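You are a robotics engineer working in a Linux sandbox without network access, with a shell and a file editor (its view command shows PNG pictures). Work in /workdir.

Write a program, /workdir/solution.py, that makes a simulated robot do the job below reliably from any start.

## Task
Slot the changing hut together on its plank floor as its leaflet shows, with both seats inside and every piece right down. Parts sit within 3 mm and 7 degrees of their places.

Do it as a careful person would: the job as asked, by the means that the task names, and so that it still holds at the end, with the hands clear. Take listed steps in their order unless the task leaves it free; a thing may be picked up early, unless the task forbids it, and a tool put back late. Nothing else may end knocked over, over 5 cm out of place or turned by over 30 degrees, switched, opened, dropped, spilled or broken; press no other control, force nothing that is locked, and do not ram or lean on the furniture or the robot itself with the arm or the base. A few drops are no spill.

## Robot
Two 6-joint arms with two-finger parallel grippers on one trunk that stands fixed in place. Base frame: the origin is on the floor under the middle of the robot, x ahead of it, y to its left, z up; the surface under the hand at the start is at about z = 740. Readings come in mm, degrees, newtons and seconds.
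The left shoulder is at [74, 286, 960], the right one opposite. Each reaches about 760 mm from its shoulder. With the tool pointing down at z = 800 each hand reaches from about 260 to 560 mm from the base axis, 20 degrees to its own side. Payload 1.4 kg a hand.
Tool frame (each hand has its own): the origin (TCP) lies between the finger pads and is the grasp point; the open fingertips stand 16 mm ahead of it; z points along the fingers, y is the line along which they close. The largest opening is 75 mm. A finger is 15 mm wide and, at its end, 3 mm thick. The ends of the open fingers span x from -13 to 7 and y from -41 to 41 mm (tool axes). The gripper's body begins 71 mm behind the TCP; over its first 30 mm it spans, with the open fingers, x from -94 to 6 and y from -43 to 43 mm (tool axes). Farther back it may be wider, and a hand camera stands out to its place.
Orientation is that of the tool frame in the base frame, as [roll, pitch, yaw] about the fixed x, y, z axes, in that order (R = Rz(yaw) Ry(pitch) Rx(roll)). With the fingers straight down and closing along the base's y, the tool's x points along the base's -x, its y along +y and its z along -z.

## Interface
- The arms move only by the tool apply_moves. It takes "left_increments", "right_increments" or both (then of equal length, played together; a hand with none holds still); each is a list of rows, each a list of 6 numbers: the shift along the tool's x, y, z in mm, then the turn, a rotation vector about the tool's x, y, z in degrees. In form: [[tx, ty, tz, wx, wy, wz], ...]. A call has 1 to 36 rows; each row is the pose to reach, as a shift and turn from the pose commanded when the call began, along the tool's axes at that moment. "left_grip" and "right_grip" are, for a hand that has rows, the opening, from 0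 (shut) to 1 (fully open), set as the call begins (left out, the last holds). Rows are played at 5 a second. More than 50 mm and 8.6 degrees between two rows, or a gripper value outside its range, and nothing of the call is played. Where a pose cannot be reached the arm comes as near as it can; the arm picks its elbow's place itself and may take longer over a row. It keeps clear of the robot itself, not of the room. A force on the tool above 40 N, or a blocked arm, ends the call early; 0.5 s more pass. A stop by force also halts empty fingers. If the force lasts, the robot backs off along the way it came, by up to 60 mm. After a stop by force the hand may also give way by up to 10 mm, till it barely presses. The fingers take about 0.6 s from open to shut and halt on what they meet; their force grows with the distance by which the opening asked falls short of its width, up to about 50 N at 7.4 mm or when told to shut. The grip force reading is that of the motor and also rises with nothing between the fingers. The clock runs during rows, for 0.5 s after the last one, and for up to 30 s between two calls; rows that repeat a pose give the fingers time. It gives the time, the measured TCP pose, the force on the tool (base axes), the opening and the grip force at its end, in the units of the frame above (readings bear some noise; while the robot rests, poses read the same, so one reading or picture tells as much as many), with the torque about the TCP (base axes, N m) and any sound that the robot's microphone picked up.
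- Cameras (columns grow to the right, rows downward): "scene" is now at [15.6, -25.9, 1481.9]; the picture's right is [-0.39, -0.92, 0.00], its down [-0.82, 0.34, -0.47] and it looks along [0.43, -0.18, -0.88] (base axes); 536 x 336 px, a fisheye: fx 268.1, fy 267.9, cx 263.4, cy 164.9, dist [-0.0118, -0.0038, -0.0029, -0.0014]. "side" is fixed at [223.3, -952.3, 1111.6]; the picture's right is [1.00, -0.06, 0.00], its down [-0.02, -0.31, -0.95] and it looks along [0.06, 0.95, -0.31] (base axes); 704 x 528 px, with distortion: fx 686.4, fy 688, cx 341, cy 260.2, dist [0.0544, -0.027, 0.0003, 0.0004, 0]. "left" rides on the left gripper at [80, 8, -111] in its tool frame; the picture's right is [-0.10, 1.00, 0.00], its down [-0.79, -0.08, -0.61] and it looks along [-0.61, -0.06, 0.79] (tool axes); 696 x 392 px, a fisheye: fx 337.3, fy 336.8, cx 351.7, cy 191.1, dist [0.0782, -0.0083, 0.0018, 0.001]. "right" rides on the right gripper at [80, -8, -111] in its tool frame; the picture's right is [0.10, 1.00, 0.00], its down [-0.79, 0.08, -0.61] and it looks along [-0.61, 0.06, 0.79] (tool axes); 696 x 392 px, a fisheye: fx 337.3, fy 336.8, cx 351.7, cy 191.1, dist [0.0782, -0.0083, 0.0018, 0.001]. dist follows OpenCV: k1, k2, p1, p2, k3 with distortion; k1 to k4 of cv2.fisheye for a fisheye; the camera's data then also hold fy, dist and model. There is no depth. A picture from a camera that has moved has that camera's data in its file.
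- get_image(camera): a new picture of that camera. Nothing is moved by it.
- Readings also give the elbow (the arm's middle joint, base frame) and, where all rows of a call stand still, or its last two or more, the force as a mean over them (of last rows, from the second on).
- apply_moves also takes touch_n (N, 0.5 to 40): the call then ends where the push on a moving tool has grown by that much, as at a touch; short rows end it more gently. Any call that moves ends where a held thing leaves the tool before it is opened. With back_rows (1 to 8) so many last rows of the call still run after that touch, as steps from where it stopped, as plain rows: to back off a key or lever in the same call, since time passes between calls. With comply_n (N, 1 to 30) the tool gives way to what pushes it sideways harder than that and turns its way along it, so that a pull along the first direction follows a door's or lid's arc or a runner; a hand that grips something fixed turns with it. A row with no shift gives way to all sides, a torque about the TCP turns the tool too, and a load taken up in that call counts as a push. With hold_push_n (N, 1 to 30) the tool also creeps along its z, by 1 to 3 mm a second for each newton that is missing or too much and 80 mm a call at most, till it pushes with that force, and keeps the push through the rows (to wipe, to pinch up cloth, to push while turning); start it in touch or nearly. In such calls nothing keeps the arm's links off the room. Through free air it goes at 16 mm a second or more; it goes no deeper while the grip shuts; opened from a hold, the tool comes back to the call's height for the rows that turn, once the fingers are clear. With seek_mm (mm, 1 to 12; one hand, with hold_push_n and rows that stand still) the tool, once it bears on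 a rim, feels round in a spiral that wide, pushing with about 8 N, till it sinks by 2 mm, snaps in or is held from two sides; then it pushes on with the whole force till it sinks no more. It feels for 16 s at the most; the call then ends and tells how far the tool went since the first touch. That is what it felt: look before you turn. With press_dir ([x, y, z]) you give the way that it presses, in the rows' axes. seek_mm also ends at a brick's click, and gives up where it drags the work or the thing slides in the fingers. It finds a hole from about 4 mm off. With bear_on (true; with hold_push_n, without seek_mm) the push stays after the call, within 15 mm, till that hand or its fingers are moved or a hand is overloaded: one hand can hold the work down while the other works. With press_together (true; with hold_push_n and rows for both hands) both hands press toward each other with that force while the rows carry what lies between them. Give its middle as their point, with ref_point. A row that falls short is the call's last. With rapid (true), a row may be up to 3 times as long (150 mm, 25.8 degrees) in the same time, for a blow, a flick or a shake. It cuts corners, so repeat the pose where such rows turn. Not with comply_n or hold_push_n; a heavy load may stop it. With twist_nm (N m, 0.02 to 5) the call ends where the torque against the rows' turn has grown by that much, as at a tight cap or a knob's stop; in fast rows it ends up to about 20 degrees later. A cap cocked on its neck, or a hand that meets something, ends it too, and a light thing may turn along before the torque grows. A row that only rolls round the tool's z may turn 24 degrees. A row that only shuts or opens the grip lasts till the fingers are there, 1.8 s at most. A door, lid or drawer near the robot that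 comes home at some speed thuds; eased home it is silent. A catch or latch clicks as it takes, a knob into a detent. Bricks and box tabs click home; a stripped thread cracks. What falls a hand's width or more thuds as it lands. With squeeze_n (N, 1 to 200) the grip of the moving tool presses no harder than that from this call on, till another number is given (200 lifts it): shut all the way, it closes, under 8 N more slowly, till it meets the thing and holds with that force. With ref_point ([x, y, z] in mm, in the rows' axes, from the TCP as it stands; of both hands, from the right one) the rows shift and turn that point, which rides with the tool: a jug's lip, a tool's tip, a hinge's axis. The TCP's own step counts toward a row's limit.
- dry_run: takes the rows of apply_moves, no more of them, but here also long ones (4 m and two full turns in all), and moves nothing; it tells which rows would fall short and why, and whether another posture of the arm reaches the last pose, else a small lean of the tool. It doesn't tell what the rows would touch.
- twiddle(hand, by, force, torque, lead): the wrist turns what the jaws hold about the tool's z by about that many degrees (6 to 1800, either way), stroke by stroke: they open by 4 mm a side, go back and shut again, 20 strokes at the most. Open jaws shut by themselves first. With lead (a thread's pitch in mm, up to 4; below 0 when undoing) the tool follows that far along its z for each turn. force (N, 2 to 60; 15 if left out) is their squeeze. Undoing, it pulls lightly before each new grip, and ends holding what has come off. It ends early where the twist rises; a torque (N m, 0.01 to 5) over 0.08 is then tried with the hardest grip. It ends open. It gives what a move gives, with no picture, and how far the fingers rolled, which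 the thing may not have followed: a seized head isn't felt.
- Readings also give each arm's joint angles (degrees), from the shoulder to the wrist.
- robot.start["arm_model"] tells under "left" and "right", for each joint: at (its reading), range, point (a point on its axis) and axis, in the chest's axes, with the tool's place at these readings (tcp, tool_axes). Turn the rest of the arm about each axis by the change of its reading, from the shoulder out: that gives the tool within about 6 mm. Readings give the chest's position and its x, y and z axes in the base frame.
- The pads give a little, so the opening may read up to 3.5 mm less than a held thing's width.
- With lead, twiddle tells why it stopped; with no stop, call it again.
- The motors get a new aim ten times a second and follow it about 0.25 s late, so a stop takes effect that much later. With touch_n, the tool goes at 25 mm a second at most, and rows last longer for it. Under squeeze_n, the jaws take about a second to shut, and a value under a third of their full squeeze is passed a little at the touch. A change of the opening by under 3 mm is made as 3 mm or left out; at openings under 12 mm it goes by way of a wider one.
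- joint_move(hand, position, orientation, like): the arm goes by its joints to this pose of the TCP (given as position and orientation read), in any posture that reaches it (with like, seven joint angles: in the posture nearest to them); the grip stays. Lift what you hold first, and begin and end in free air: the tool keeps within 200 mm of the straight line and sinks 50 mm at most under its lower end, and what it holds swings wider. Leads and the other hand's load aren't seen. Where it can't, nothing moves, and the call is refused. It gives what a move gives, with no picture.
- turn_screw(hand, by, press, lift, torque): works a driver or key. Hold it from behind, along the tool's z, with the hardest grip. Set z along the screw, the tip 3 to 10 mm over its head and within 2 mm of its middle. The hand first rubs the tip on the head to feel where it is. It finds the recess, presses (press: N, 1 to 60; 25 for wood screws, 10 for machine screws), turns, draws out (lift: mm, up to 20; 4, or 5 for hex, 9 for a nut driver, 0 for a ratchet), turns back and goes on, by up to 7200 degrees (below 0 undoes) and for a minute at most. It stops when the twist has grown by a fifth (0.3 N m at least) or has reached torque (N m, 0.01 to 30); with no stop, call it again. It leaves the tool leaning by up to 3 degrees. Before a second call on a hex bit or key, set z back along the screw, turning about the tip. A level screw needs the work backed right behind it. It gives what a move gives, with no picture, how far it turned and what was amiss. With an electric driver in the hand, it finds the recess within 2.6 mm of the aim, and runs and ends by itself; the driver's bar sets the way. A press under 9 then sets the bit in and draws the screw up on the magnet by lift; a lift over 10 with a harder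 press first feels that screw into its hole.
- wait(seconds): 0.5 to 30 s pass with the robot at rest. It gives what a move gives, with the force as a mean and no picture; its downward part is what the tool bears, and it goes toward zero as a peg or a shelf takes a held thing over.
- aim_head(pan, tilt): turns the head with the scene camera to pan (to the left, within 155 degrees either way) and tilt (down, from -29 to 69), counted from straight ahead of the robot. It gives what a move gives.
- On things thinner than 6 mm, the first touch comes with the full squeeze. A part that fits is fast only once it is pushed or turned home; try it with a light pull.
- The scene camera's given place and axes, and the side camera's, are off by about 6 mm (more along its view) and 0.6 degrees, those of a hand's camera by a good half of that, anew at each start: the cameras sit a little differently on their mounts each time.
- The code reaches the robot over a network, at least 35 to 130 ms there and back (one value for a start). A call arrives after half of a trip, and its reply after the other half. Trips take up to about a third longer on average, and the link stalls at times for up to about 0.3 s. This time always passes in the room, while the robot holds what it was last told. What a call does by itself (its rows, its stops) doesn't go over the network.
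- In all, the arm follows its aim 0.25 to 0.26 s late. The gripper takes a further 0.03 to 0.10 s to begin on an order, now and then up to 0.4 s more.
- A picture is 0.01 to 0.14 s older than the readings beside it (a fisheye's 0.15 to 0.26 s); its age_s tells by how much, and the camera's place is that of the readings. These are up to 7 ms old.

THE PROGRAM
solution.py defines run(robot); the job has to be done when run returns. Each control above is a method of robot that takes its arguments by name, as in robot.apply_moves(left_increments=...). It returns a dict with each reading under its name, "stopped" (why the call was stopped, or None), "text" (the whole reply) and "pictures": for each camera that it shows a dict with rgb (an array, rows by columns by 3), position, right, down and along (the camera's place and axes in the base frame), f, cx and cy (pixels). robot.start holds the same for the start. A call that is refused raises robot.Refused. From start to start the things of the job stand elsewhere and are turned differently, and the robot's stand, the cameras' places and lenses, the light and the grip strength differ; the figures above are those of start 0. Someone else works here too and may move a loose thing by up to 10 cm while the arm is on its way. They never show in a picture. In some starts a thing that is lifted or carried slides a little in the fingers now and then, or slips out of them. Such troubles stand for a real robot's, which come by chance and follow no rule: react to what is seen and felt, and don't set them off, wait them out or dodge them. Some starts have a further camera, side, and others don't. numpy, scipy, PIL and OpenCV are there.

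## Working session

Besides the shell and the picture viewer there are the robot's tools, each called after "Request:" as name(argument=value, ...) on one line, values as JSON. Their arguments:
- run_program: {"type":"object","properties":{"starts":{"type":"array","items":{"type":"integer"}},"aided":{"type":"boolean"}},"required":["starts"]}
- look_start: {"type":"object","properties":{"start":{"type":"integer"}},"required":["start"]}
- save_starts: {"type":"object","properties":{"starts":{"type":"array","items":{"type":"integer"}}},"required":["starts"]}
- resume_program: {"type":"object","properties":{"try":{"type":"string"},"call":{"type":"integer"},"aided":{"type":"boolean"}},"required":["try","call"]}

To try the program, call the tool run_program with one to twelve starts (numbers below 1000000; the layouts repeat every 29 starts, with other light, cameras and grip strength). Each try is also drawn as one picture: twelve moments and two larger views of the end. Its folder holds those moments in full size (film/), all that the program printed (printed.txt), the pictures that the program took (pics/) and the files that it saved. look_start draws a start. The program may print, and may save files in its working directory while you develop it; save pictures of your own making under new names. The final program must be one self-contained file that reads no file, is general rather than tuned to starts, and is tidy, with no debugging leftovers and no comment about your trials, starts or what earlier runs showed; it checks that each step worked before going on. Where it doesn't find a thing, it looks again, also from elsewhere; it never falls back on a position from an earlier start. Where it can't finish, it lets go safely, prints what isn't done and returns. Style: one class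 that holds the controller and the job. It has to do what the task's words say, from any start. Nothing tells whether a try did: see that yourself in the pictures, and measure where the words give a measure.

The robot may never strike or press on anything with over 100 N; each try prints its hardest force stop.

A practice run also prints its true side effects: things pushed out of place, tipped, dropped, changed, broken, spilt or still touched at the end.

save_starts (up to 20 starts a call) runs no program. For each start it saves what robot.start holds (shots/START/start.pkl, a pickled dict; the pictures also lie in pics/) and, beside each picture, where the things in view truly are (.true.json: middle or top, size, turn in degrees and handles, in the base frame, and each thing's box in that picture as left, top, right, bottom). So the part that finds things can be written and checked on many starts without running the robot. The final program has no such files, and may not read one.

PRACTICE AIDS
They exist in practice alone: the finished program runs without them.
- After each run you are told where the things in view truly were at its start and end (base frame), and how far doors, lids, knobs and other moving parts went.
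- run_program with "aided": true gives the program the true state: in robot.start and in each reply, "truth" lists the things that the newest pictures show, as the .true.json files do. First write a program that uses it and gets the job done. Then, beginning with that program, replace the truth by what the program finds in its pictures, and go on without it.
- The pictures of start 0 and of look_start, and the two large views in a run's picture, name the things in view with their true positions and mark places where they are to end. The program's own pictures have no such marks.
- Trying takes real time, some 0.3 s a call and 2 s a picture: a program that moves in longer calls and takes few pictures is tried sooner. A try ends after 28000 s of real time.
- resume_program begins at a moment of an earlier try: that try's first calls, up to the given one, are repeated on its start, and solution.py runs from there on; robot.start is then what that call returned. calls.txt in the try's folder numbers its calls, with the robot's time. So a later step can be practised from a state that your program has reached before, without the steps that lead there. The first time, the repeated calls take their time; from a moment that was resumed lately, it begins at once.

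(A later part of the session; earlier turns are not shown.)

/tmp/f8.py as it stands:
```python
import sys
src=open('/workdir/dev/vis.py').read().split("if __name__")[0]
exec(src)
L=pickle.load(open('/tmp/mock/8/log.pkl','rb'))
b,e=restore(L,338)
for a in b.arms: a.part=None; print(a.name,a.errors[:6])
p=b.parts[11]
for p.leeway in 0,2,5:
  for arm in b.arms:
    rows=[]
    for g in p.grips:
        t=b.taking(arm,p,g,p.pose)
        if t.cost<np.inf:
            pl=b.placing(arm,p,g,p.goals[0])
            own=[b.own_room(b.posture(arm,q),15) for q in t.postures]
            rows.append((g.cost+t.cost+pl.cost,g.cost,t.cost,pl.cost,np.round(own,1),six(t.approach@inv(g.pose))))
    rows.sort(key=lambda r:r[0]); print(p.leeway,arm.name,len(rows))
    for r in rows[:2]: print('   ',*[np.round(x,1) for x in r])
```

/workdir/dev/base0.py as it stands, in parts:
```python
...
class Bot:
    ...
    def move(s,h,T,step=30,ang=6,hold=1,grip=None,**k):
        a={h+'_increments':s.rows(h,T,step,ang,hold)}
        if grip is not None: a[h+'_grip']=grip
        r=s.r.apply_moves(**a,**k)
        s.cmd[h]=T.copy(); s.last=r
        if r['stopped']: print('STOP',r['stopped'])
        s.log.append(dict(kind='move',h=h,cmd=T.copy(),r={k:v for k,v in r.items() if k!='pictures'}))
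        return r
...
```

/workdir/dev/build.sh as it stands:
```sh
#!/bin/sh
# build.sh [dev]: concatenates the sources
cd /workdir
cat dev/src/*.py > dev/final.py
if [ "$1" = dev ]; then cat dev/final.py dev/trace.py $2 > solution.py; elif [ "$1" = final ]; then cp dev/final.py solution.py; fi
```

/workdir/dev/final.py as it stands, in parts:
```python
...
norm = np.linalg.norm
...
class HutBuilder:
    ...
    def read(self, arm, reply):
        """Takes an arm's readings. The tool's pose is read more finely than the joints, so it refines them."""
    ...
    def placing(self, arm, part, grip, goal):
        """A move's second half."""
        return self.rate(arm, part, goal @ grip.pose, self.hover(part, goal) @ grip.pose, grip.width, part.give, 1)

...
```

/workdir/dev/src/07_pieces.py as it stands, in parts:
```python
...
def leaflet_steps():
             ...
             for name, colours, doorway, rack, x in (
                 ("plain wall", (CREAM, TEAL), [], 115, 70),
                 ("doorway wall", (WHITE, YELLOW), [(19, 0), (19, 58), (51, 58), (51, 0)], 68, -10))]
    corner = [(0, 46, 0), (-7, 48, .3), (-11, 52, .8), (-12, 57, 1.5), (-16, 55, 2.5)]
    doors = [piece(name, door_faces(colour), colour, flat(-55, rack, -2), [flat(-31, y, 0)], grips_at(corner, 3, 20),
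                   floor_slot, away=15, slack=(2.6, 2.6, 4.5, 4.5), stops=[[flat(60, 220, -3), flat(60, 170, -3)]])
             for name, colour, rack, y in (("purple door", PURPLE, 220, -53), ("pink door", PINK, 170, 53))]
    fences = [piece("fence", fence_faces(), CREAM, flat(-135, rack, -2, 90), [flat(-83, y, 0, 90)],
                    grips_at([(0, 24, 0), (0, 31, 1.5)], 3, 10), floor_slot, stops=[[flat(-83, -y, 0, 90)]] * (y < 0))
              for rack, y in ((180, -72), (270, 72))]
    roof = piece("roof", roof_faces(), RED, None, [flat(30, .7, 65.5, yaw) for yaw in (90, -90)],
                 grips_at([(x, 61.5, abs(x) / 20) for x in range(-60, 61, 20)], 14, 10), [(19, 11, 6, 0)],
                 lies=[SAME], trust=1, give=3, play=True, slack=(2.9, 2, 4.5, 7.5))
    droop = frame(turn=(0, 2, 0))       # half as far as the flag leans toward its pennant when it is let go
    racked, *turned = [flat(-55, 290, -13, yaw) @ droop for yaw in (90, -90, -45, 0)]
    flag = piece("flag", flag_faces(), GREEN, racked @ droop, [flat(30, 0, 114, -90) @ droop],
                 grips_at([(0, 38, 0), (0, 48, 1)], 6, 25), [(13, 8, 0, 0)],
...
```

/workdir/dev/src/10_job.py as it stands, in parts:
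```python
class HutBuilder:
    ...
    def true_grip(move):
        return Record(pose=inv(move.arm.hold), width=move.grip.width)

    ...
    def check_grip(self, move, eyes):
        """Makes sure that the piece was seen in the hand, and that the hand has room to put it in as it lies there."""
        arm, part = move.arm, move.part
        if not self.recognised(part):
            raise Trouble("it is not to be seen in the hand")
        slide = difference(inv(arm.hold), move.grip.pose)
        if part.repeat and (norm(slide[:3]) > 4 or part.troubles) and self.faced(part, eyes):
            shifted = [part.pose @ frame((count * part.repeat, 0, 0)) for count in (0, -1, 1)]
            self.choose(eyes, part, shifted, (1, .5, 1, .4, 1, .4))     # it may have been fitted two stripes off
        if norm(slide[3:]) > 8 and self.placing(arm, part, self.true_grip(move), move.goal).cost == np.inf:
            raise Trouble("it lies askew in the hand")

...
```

```bash
cd /workdir; python - <<'E'
import sys; sys.path.insert(0,'dev'); from sub import sub
sub('07_pieces.py',"(0, 31, 1.5)], 3, 10), floor_slot, stops","(0, 34, 1.5)], 3, 10), floor_slot, stops")
sub('10_job.py',"""        if norm(slide[3:]) > 8 and self.placing(arm, part, self.true_grip(move), move.goal).cost == np.inf:
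""","""        part.leeway = max(part.leeway, 2)
        if norm(slide[3:]) > 8 and self.placing(arm, part, self.true_grip(move), move.goal).cost == np.inf:
""")
E
dev/build.sh dev; python /tmp/f8.py; grep -n leeway dev/src/*.py | cut -c1-150
```

```text
left [-2.0 -1.6 -1.5 -0.4 -2.8 -0.1]
right [ 1.0  1.8 -0.8  0.7 -0.1  1.9]
0 left 0
0 right 13
    15.4 3.5 10.5 1.4 [14.4 15.2 17.2] [-0.0  0.0  0.0  0.0  0.0  0.0]
    20.3 1.7 16.8 1.8 [12.2 13.2 16.4] [0.0 0.0 0.0 0.0 0.0 0.0]
2 left 0
2 right 13
    14.6 3.5 10.1 1.1 [14.4 15.2 17.2] [-0.0  0.0  0.0  0.0  0.0  0.0]
    18.8 1.7 15.8 1.3 [12.2 13.2 16.4] [0.0 0.0 0.0 0.0 0.0 0.0]
5 left 6
    22.8 2.7 19.5 0.7 [-3.4 -2.5  4.5] [-0.5  1.4 -0.8  3.5  0.0 -2.0]
    22.8 4.2 18.2 0.5 [-3.1 -1.9  5.0] [-0.5  2.1 -0.8  3.5  0.0 -2.0]
5 right 15
    8.6 2.7 2.4 3.6 [15.8 16.6 15.7] [0.0 0.0 0.0 0.0 0.0 0.0]
    9.4 4.5 1.3 3.6 [15.8 16.6 15.7] [0.0 0.0 0.0 0.0 0.0 0.0]
dev/src/07_pieces.py:40:        leeway=0), **more)      # how far the planning eases its limits for it
dev/src/10_job.py:273:        part.leeway = max(part.leeway, 2)
dev/src/17_plan.py:121:            reached = norm(miss[:3]) < 1 and norm(miss[3:]) < tilt + part.leeway
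dev/src/17_plan.py:122:            room = self.clearance(arm, angles, width + 12, self.obstacles(part)) + part.leeway if reached else 0
dev/src/17_plan.py:179:        """A piece's next move: the first of a way whose moves are as easy as can be, with as little leeway as will do."""
dev/src/17_plan.py:181:        for part.leeway, limit in (0, 4), (0, 6), (0, 8), (0, 11), (2, 11), (0, 15), (0, 99), (2, 99), (5, 99):
dev/src/17_plan.py:182:            move = self.next_move(part, limit, known.setdefault(part.leeway, {}))
```

```bash
cd /workdir; rm -rf dev/src_v9; cp -r dev/src dev/src_v9; dev/build.sh dev; python -m pyflakes dev/final.py 2>/dev/null | head; python -c "import ast;ast.parse(open('solution.py').read())"
```

```text
(no output)
```

Request:
run_program(starts=[62,66,96,97,113,104,110,117,94,98])

```text
start 62: the program ran to its end; ended at 1499 s after 563 calls; force stops 0; side effects: none; picture: runs/030_start62/film.png
truly, at the start (base frame, mm): cabin seat middle [190.0, -244.0, 760.0], turned 71.0 degrees; cabin seat middle [192.0, -341.0, 760.0], turned 103.0 degrees; striped gable middle [420.0, 90.0, 809.0], turned 0.0 degrees; striped gable middle [420.0, 140.0, 809.0], turned 0.0 degrees; striped gable middle [420.0, 190.0, 809.0], turned 0.0 degrees; plain cabin wall middle [475.0, -325.0, 787.0], turned -90.0 degrees; doorway wall middle [428.0, -325.0, 787.0], turned -90.0 degrees; pink cabin door middle [305.0, 90.0, 783.0], turned 0.0 degrees; purple cabin door middle [305.0, 140.0, 783.0], turned 0.0 degrees; picket fence middle [225.0, 100.0, 772.0], turned -90.0 degrees; picket fence middle [225.0, 190.0, 772.0], turned -90.0 degrees; cabin roof middle [331.0, -340.0, 776.0], turned -94.0 degrees; pennant flag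 middle [305.0, 225.0, 779.0], turned 90.0 degrees; plank floor middle [360.0, -80.0, 754.0], turned -90.0 degrees; hut work board middle [340.0, -80.0, 750.0], turned -90.0 degrees; changing hut leaflet middle [635.0, -192.0, 873.0], turned -96.0 degrees
truly, at the end (base frame, mm): cabin seat middle [411.0, -116.0, 765.0], turned 90.0 degrees; cabin seat middle [411.0, -46.0, 765.0], turned 89.0 degrees; striped gable middle [391.0, -150.0, 811.0], turned -1.0 degrees; striped gable middle [391.0, -80.0, 811.0], turned -1.0 degrees; striped gable middle [391.0, -10.0, 811.0], turned -1.0 degrees; plain cabin wall middle [431.0, -80.0, 800.0], turned -90.0 degrees; doorway wall middle [352.0, -79.0, 800.0], turned -90.0 degrees; pink cabin door middle [331.0, -28.0, 785.0], turned 0.0 degrees; purple cabin door middle [330.0, -134.0, 785.0], turned 0.0 degrees; picket fence middle [278.0, -152.0, 774.0], turned -90.0 degrees; picket fence middle [279.0, -8.0, 774.0], turned -91.0 degrees; cabin roof middle [391.0, -78.0, 858.0], turned -90.0 degrees; pennant flag middle [392.0, -94.0, 905.0], turned -88.0 degrees; tower staircase middle [475.0, -600.0, 775.0], turned -90.0 degrees; slide tower middle [475.0, -680.0, 781.0], turned -90.0 degrees; striped lifebuoy middle [425.0, -745.0, 746.0], turned -90.0 degrees
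The hut is built.

start 66: the program ran to its end; ended at 1518 s after 537 calls; force stops 0; side effects: none; picture: runs/030_start66/film.png
truly, at the start (base frame, mm): cabin seat middle [223.0, -181.0, 760.0], turned 177.0 degrees; cabin seat middle [216.0, -314.0, 749.0], turned -14.0 degrees; striped gable middle [420.0, 240.0, 809.0], turned 0.0 degrees; striped gable middle [420.0, 290.0, 809.0], turned 0.0 degrees; striped gable middle [420.0, 340.0, 809.0], turned 0.0 degrees; plain cabin wall middle [475.0, -175.0, 787.0], turned -90.0 degrees; doorway wall middle [428.0, -175.0, 787.0], turned -90.0 degrees; pink cabin door middle [305.0, 240.0, 783.0], turned 0.0 degrees; purple cabin door middle [305.0, 290.0, 783.0], turned 0.0 degrees; picket fence middle [225.0, 250.0, 772.0], turned -90.0 degrees; picket fence middle [225.0, 340.0, 772.0], turned -90.0 degrees; cabin roof middle [322.0, -175.0, 776.0], turned -90.0 degrees; pennant flag middle [305.0, 375.0, 779.0], turned 90.0 degrees; plank floor middle [360.0, 70.0, 754.0], turned -90.0 degrees; hut work board middle [340.0, 70.0, 750.0], turned -90.0 degrees; changing hut leaflet middle [678.0, 13.0, 873.0], turned -78.0 degrees
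truly, at the end (base frame, mm): cabin seat middle [410.0, 105.0, 765.0], turned 91.0 degrees; cabin seat middle [410.0, 35.0, 765.0], turned -89.0 degrees; striped gable middle [391.0, 0.0, 811.0], turned 0.0 degrees; striped gable middle [390.0, 70.0, 811.0], turned 0.0 degrees; striped gable middle [390.0, 140.0, 811.0], turned 0.0 degrees; plain cabin wall middle [430.0, 70.0, 800.0], turned -90.0 degrees; doorway wall middle [350.0, 71.0, 800.0], turned -90.0 degrees; pink cabin door middle [329.0, 121.0, 785.0], turned 0.0 degrees; purple cabin door middle [330.0, 17.0, 785.0], turned 0.0 degrees; picket fence middle [278.0, -2.0, 774.0], turned -90.0 degrees; picket fence middle [277.0, 142.0, 774.0], turned -90.0 degrees; cabin roof middle [390.0, 69.0, 858.0], turned -90.0 degrees; pennant flag middle [391.0, 55.0, 906.0], turned -86.0 degrees; tower staircase middle [475.0, -450.0, 775.0], turned -90.0 degrees; slide tower middle [475.0, -530.0, 781.0], turned -90.0 degrees; striped lifebuoy middle [425.0, -595.0, 746.0], turned -90.0 degrees
The hut is built.

start 96: the program ran to its end; ended at 1486 s after 563 calls; force stops 0; side effects: none; picture: runs/030_start96/film.png
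truly, at the start (base frame, mm): cabin seat middle [213.0, -257.0, 749.0], turned 82.0 degrees; cabin seat middle [235.0, -408.0, 760.0], turned -16.0 degrees; striped gable middle [470.0, 90.0, 809.0], turned 0.0 degrees; striped gable middle [470.0, 140.0, 809.0], turned 0.0 degrees; striped gable middle [470.0, 190.0, 809.0], turned 0.0 degrees; plain cabin wall middle [525.0, -325.0, 787.0], turned -90.0 degrees; doorway wall middle [478.0, -325.0, 787.0], turned -90.0 degrees; pink cabin door middle [355.0, 90.0, 783.0], turned 0.0 degrees; purple cabin door middle [355.0, 140.0, 783.0], turned 0.0 degrees; picket fence middle [275.0, 100.0, 772.0], turned -90.0 degrees; picket fence middle [275.0, 190.0, 772.0], turned -90.0 degrees; cabin roof middle [372.0, -325.0, 776.0], turned -90.0 degrees; pennant flag middle [355.0, 225.0, 779.0], turned 90.0 degrees; plank floor middle [410.0, -80.0, 754.0], turned -90.0 degrees; hut work board middle [390.0, -80.0, 750.0], turned -90.0 degrees; changing hut leaflet middle [676.0, -84.0, 873.0], turned -87.0 degrees
truly, at the end (base frame, mm): cabin seat middle [461.0, -114.0, 765.0], turned -91.0 degrees; cabin seat middle [461.0, -44.0, 765.0], turned -90.0 degrees; striped gable middle [441.0, -149.0, 811.0], turned 0.0 degrees; striped gable middle [441.0, -79.0, 811.0], turned 0.0 degrees; striped gable middle [441.0, -9.0, 811.0], turned -1.0 degrees; plain cabin wall middle [481.0, -79.0, 800.0], turned -90.0 degrees; doorway wall middle [401.0, -78.0, 800.0], turned -90.0 degrees; pink cabin door middle [381.0, -26.0, 785.0], turned 0.0 degrees; purple cabin door middle [381.0, -132.0, 785.0], turned 0.0 degrees; picket fence middle [328.0, -151.0, 774.0], turned -90.0 degrees; picket fence middle [328.0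, -7.0, 774.0], turned -90.0 degrees; cabin roof middle [441.0, -78.0, 858.0], turned -90.0 degrees; pennant flag middle [441.0, -93.0, 905.0], turned -91.0 degrees; tower staircase middle [525.0, -600.0, 775.0], turned -90.0 degrees; slide tower middle [525.0, -680.0, 781.0], turned -90.0 degrees
The hut is built.

start 97: the program ran to its end; ended at 1398 s after 495 calls; force stops 0; side effects: none; picture: runs/030_start97/film.png
truly, at the start (base frame, mm): cabin seat middle [292.0, -330.0, 760.0], turned 178.0 degrees; cabin seat middle [284.0, -507.0, 749.0], turned 157.0 degrees; striped gable middle [520.0, 40.0, 809.0], turned 0.0 degrees; striped gable middle [520.0, 90.0, 809.0], turned 0.0 degrees; striped gable middle [520.0, 140.0, 809.0], turned 0.0 degrees; plain cabin wall middle [575.0, -375.0, 787.0], turned -90.0 degrees; doorway wall middle [528.0, -375.0, 787.0], turned -90.0 degrees; pink cabin door middle [405.0, 40.0, 783.0], turned 0.0 degrees; purple cabin door middle [405.0, 90.0, 783.0], turned 0.0 degrees; picket fence middle [325.0, 50.0, 772.0], turned -90.0 degrees; picket fence middle [325.0, 140.0, 772.0], turned -90.0 degrees; cabin roof middle [422.0, -375.0, 776.0], turned -90.0 degrees; pennant flag middle [405.0, 175.0, 779.0], turned 90.0 degrees; plank floor middle [460.0, -130.0, 754.0], turned -90.0 degrees; hut work board middle [440.0, -130.0, 750.0], turned -90.0 degrees
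truly, at the end (base frame, mm): cabin seat middle [511.0, -95.0, 765.0], turned 89.0 degrees; cabin seat middle [511.0, -165.0, 765.0], turned 89.0 degrees; striped gable middle [490.0, -199.0, 811.0], turned -1.0 degrees; striped gable middle [490.0, -129.0, 811.0], turned -1.0 degrees; striped gable middle [490.0, -60.0, 811.0], turned -1.0 degrees; plain cabin wall middle [530.0, -130.0, 800.0], turned -90.0 degrees; doorway wall middle [451.0, -129.0, 800.0], turned -90.0 degrees; pink cabin door middle [430.0, -77.0, 785.0], turned 0.0 degrees; purple cabin door middle [430.0, -183.0, 785.0], turned 0.0 degrees; picket fence middle [378.0, -202.0, 774.0], turned -90.0 degrees; picket fence middle [378.0, -57.0, 774.0], turned -90.0 degrees; cabin roof middle [490.0, -129.0, 858.0], turned -90.0 degrees; pennant flag middle [491.0, -144.0, 905.0], turned -85.0 degrees; tower staircase middle [575.0, -650.0, 775.0], turned -90.0 degrees
The hut is built.

start 113: the program ran to its end; ended at 1600 s after 635 calls; force stops 0; side effects: none; picture: runs/030_start113/film.png
truly, at the start (base frame, mm): cabin seat middle [241.0, -255.0, 760.0], turned 41.0 degrees; cabin seat middle [319.0, -408.0, 749.0], turned 164.0 degrees; striped gable middle [470.0, 140.0, 809.0], turned 0.0 degrees; striped gable middle [470.0, 190.0, 809.0], turned 0.0 degrees; striped gable middle [470.0, 240.0, 809.0], turned 0.0 degrees; plain cabin wall middle [525.0, -275.0, 787.0], turned -90.0 degrees; doorway wall middle [478.0, -275.0, 787.0], turned -90.0 degrees; pink cabin door middle [355.0, 140.0, 783.0], turned 0.0 degrees; purple cabin door middle [355.0, 190.0, 783.0], turned 0.0 degrees; picket fence middle [275.0, 150.0, 772.0], turned -90.0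 degrees; picket fence middle [275.0, 240.0, 772.0], turned -90.0 degrees; cabin roof middle [372.0, -275.0, 776.0], turned -90.0 degrees; pennant flag middle [355.0, 275.0, 779.0], turned 90.0 degrees; plank floor middle [410.0, -30.0, 754.0], turned -90.0 degrees; hut work board middle [390.0, -30.0, 750.0], turned -90.0 degrees; changing hut leaflet middle [717.0, 7.0, 873.0], turned -84.0 degrees
truly, at the end (base frame, mm): cabin seat middle [461.0, 6.0, 765.0], turned -90.0 degrees; cabin seat middle [461.0, -64.0, 765.0], turned 90.0 degrees; striped gable middle [441.0, -99.0, 811.0], turned 0.0 degrees; striped gable middle [441.0, -29.0, 811.0], turned 0.0 degrees; striped gable middle [441.0, 41.0, 811.0], turned 0.0 degrees; plain cabin wall middle [481.0, -30.0, 800.0], turned -90.0 degrees; doorway wall middle [401.0, -29.0, 800.0], turned -90.0 degrees; pink cabin door middle [380.0, 26.0, 785.0], turned 0.0 degrees; purple cabin door middle [380.0, -82.0, 785.0], turned 0.0 degrees; picket fence middle [328.0, -101.0, 774.0], turned -90.0 degrees; picket fence middle [328.0, 42.0, 774.0], turned -90.0 degrees; cabin roof middle [441.0, -29.0, 858.0], turned -90.0 degrees; pennant flag middle [442.0, -45.0, 905.0], turned -89.0 degrees; tower staircase middle [525.0, -550.0, 775.0], turned -90.0 degrees; slide tower middle [525.0, -630.0, 781.0], turned -90.0 degrees; striped lifebuoy middle [475.0, -695.0, 746.0], turned -90.0 degrees
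The flag: it does not sit right.
The hut is built.

start 104: the program ran to its end; ended at 1158 s after 455 calls; force stops 0; side effects: none; picture: runs/030_start104/film.png
truly, at the start (base frame, mm): cabin seat middle [209.0, -211.0, 760.0], turned 146.0 degrees; cabin seat middle [224.0, -415.0, 760.0], turned 0.0 degrees; striped gable middle [420.0, 90.0, 809.0], turned 0.0 degrees; striped gable middle [420.0, 140.0, 809.0], turned 0.0 degrees; striped gable middle [420.0, 190.0, 809.0], turned 0.0 degrees; plain cabin wall middle [475.0, -325.0, 787.0], turned -90.0 degrees; doorway wall middle [428.0, -325.0, 787.0], turned -90.0 degrees; pink cabin door middle [305.0, 90.0, 783.0], turned 0.0 degrees; purple cabin door middle [305.0, 140.0, 783.0], turned 0.0 degrees; picket fence middle [225.0, 100.0, 772.0], turned -90.0 degrees; picket fence middle [225.0, 190.0, 772.0], turned -90.0 degrees; cabin roof middle [322.0, -325.0, 776.0], turned -90.0 degrees; pennant flag middle [305.0, 225.0, 779.0], turned 90.0 degrees; hut work board middle [340.0, -80.0, 750.0], turned -90.0 degrees; plank floor middle [360.0, -80.0, 754.0], turned -90.0 degrees; changing hut leaflet middle [647.0, 18.0, 873.0], turned -97.0 degrees
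truly, at the end (base frame, mm): cabin seat middle [410.0, -45.0, 765.0], turned -91.0 degrees; cabin seat middle [410.0, -114.0, 765.0], turned -90.0 degrees; striped gable middle [390.0, -149.0, 811.0], turned -1.0 degrees; striped gable middle [390.0, -79.0, 811.0], turned -1.0 degrees; striped gable middle [390.0, -9.0, 811.0], turned -1.0 degrees; plain cabin wall middle [430.0, -79.0, 800.0], turned -90.0 degrees; doorway wall middle [350.0, -79.0, 800.0], turned -90.0 degrees; pink cabin door middle [330.0, -26.0, 785.0], turned 0.0 degrees; purple cabin door middle [329.0, -132.0, 785.0], turned 0.0 degrees; picket fence middle [277.0, -151.0, 774.0], turned -91.0 degrees; picket fence middle [278.0, -7.0, 774.0], turned -90.0 degrees; cabin roof middle [390.0, -79.0, 858.0], turned -90.0 degrees; pennant flag middle [392.0, -95.0, 905.0], turned -86.0 degrees; tower staircase middle [475.0, -600.0, 775.0], turned -90.0 degrees; slide tower middle [475.0, -680.0, 781.0], turned -90.0 degrees; striped lifebuoy middle [425.0, -745.0, 746.0], turned -90.0 degrees
The seat: it is no longer where it was seen.
The roof: it does not sit right.
The hut is built.

start 110: the program ran to its end; ended at 1501 s after 585 calls; force stops 0; side effects: none; picture: runs/030_start110/film.png
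truly, at the start (base frame, mm): cabin seat middle [212.0, -47.0, 760.0], turned 28.0 degrees; cabin seat middle [186.0, -125.0, 760.0], turned 134.0 degrees; striped gable middle [420.0, 240.0, 809.0], turned 0.0 degrees; striped gable middle [420.0, 290.0, 809.0], turned 0.0 degrees; striped gable middle [420.0, 340.0, 809.0], turned 0.0 degrees; plain cabin wall middle [475.0, -175.0, 787.0], turned -90.0 degrees; doorway wall middle [428.0, -175.0, 787.0], turned -90.0 degrees; pink cabin door middle [305.0, 240.0, 783.0], turned 0.0 degrees; purple cabin door middle [305.0, 290.0, 783.0], turned 0.0 degrees; picket fence middle [225.0, 250.0, 772.0], turned -90.0 degrees; picket fence middle [225.0, 340.0, 772.0], turned -90.0 degrees; cabin roof middle [322.0, -175.0, 776.0], turned -90.0 degrees; pennant flag middle [305.0, 375.0, 779.0], turned 90.0 degrees; plank floor middle [360.0, 70.0, 754.0], turned -90.0 degrees; hut work board middle [340.0, 70.0, 750.0], turned -90.0 degrees; changing hut leaflet middle [664.0, 53.0, 873.0], turned -99.0 degrees
truly, at the end (base frame, mm): cabin seat middle [411.0, 105.0, 765.0], turned -90.0 degrees; cabin seat middle [411.0, 35.0, 765.0], turned -89.0 degrees; striped gable middle [391.0, 0.0, 811.0], turned 0.0 degrees; striped gable middle [391.0, 70.0, 811.0], turned 0.0 degrees; striped gable middle [391.0, 140.0, 811.0], turned 0.0 degrees; plain cabin wall middle [431.0, 70.0, 800.0], turned -90.0 degrees; doorway wall middle [351.0, 70.0, 800.0], turned -90.0 degrees; pink cabin door middle [330.0, 123.0, 785.0], turned 0.0 degrees; purple cabin door middle [330.0, 17.0, 785.0], turned 0.0 degrees; picket fence middle [278.0, -2.0, 774.0], turned -90.0 degrees; picket fence middle [278.0, 142.0, 774.0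], turned -90.0 degrees; cabin roof middle [391.0, 71.0, 858.0], turned -90.0 degrees; pennant flag middle [392.0, 55.0, 905.0], turned -86.0 degrees; tower staircase middle [475.0, -450.0, 775.0], turned -90.0 degrees; slide tower middle [475.0, -530.0, 781.0], turned -90.0 degrees; striped lifebuoy middle [425.0, -595.0, 746.0], turned -90.0 degrees
The seat: the left arm stopped short (out of reach).
The flag: it does not sit right.
The hut is built.

start 117: the program ran to its end; ended at 1897 s after 761 calls; force stops 0; side effects: none; picture: runs/030_start117/film.png
truly, at the start (base frame, mm): cabin seat middle [359.0, -307.0, 760.0], turned 157.0 degrees; cabin seat middle [334.0, -439.0, 760.0], turned -97.0 degrees; striped gable middle [570.0, 90.0, 809.0], turned 0.0 degrees; striped gable middle [570.0, 140.0, 809.0], turned 0.0 degrees; striped gable middle [570.0, 190.0, 809.0], turned 0.0 degrees; plain cabin wall middle [625.0, -325.0, 787.0], turned -90.0 degrees; doorway wall middle [578.0, -325.0, 787.0], turned -90.0 degrees; pink cabin door middle [455.0, 90.0, 783.0], turned 0.0 degrees; purple cabin door middle [455.0, 140.0, 783.0], turned 0.0 degrees; picket fence middle [375.0, 100.0, 772.0], turned -90.0 degrees; picket fence middle [375.0, 190.0, 772.0], turned -90.0 degrees; cabin roof middle [483.0, -439.0, 776.0], turned -86.0 degrees; pennant flag middle [455.0, 225.0, 779.0], turned 90.0 degrees; plank floor middle [510.0, -80.0, 754.0], turned -90.0 degrees; hut work board middle [490.0, -80.0, 750.0], turned -90.0 degrees
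truly, at the end (base frame, mm): cabin seat middle [537.0, -54.0, 765.0], turned 85.0 degrees; cabin seat middle [532.0, -124.0, 765.0], turned 85.0 degrees; striped gable middle [511.0, -157.0, 811.0], turned -4.0 degrees; striped gable middle [515.0, -88.0, 811.0], turned -4.0 degrees; striped gable middle [519.0, -18.0, 811.0], turned -4.0 degrees; plain cabin wall middle [555.0, -90.0, 800.0], turned -94.0 degrees; doorway wall middle [475.0, -85.0, 800.0], turned -94.0 degrees; pink cabin door middle [458.0, -30.0, 785.0], turned -5.0 degrees; purple cabin door middle [451.0, -136.0, 785.0], turned -4.0 degrees; picket fence middle [398.0, -152.0, 774.0], turned -94.0 degrees; picket fence middle [407.0, -8.0, 774.0], turned -94.0 degrees; cabin roof middle [515.0, -86.0, 858.0], turned 87.0 degrees; pennant flag middle [477.0, 204.0, 762.0], turned 63.0 degrees
The flag: it does not slip in.
The flag: the flag is not to be seen.
FAILED flag
Not in place: flag.

start 94: the program ran to its end; ended at 1602 s after 623 calls; force stops 0; side effects: none; picture: runs/030_start94/film.png
truly, at the start (base frame, mm): cabin seat middle [222.0, -304.0, 760.0], turned 101.0 degrees; cabin seat middle [168.0, -404.0, 754.0], turned -85.0 degrees; striped gable middle [420.0, 140.0, 809.0], turned 0.0 degrees; striped gable middle [420.0, 190.0, 809.0], turned 0.0 degrees; striped gable middle [420.0, 240.0, 809.0], turned 0.0 degrees; plain cabin wall middle [475.0, -275.0, 787.0], turned -90.0 degrees; doorway wall middle [428.0, -275.0, 787.0], turned -90.0 degrees; pink cabin door middle [305.0, 140.0, 783.0], turned 0.0 degrees; purple cabin door middle [305.0, 190.0, 783.0], turned 0.0 degrees; picket fence middle [225.0, 150.0, 772.0], turned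 -90.0 degrees; picket fence middle [225.0, 240.0, 772.0], turned -90.0 degrees; cabin roof middle [322.0, -275.0, 776.0], turned -90.0 degrees; pennant flag middle [305.0, 275.0, 779.0], turned 90.0 degrees; plank floor middle [360.0, -30.0, 754.0], turned -90.0 degrees; hut work board middle [340.0, -30.0, 750.0], turned -90.0 degrees; changing hut leaflet middle [675.0, 30.0, 873.0], turned -79.0 degrees
truly, at the end (base frame, mm): cabin seat middle [411.0, 6.0, 765.0], turned -90.0 degrees; cabin seat middle [410.0, -64.0, 765.0], turned -91.0 degrees; striped gable middle [390.0, -99.0, 811.0], turned -1.0 degrees; striped gable middle [391.0, -29.0, 811.0], turned -1.0 degrees; striped gable middle [391.0, 41.0, 811.0], turned -1.0 degrees; plain cabin wall middle [430.0, -30.0, 800.0], turned -90.0 degrees; doorway wall middle [351.0, -29.0, 800.0], turned -90.0 degrees; pink cabin door middle [330.0, 21.0, 785.0], turned 0.0 degrees; purple cabin door middle [329.0, -82.0, 785.0], turned 0.0 degrees; picket fence middle [277.0, -101.0, 774.0], turned -90.0 degrees; picket fence middle [277.0, 43.0, 774.0], turned -90.0 degrees; cabin roof middle [391.0, -29.0, 858.0], turned -90.0 degrees; pennant flag middle [392.0, -45.0, 905.0], turned -87.0 degrees; tower staircase middle [475.0, -550.0, 775.0], turned -90.0 degrees; slide tower middle [475.0, -630.0, 781.0], turned -90.0 degrees; striped lifebuoy middle [425.0, -695.0, 746.0], turned -90.0 degrees
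The seat: it is not to be seen in the hand.
The pink door: it does not sit right.
The flag: it does not sit right.
The hut is built.

start 98: the program ran to its end; ended at 1352 s after 484 calls; force stops 0; side effects: none; picture: runs/030_start98/film.png
truly, at the start (base frame, mm): cabin seat middle [194.0, -144.0, 760.0], turned -51.0 degrees; cabin seat middle [187.0, -288.0, 760.0], turned 129.0 degrees; striped gable middle [420.0, 240.0, 809.0], turned 0.0 degrees; striped gable middle [420.0, 290.0, 809.0], turned 0.0 degrees; striped gable middle [420.0, 340.0, 809.0], turned 0.0 degrees; plain cabin wall middle [475.0, -175.0, 787.0], turned -90.0 degrees; doorway wall middle [428.0, -175.0, 787.0], turned -90.0 degrees; pink cabin door middle [305.0, 240.0, 783.0], turned 0.0 degrees; purple cabin door middle [305.0, 290.0, 783.0], turned 0.0 degrees; picket fence middle [225.0, 250.0, 772.0], turned -90.0 degrees; picket fence middle [225.0, 340.0, 772.0], turned -90.0 degrees; cabin roof middle [322.0, -175.0, 776.0], turned -90.0 degrees; pennant flag middle [305.0, 375.0, 779.0], turned 90.0 degrees; plank floor middle [360.0, 70.0, 754.0], turned -90.0 degrees; hut work board middle [340.0, 70.0, 750.0], turned -90.0 degrees; changing hut leaflet middle [679.0, 92.0, 873.0], turned -97.0 degrees
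truly, at the end (base frame, mm): cabin seat middle [410.0, 105.0, 765.0], turned -90.0 degrees; cabin seat middle [411.0, 35.0, 765.0], turned -90.0 degrees; striped gable middle [390.0, 0.0, 811.0], turned 0.0 degrees; striped gable middle [390.0, 69.0, 811.0], turned 0.0 degrees; striped gable middle [390.0, 140.0, 811.0], turned 0.0 degrees; plain cabin wall middle [430.0, 70.0, 800.0], turned -90.0 degrees; doorway wall middle [351.0, 70.0, 800.0], turned -90.0 degrees; pink cabin door middle [330.0, 123.0, 785.0], turned 0.0 degrees; purple cabin door middle [330.0, 17.0, 785.0], turned 0.0 degrees; picket fence middle [278.0, -3.0, 774.0], turned -90.0 degrees; picket fence middle [278.0, 142.0, 774.0], turned -90.0 degrees; cabin roof middle [390.0, 69.0, 858.0], turned -90.0 degrees; pennant flag middle [391.0, 55.0, 906.0], turned -87.0 degrees; tower staircase middle [475.0, -450.0, 775.0], turned -90.0 degrees; slide tower middle [475.0, -530.0, 781.0], turned -90.0 degrees; striped lifebuoy middle [425.0, -595.0, 746.0], turned -90.0 degrees
The seat: it lies askew in the hand.
The hut is built.
```

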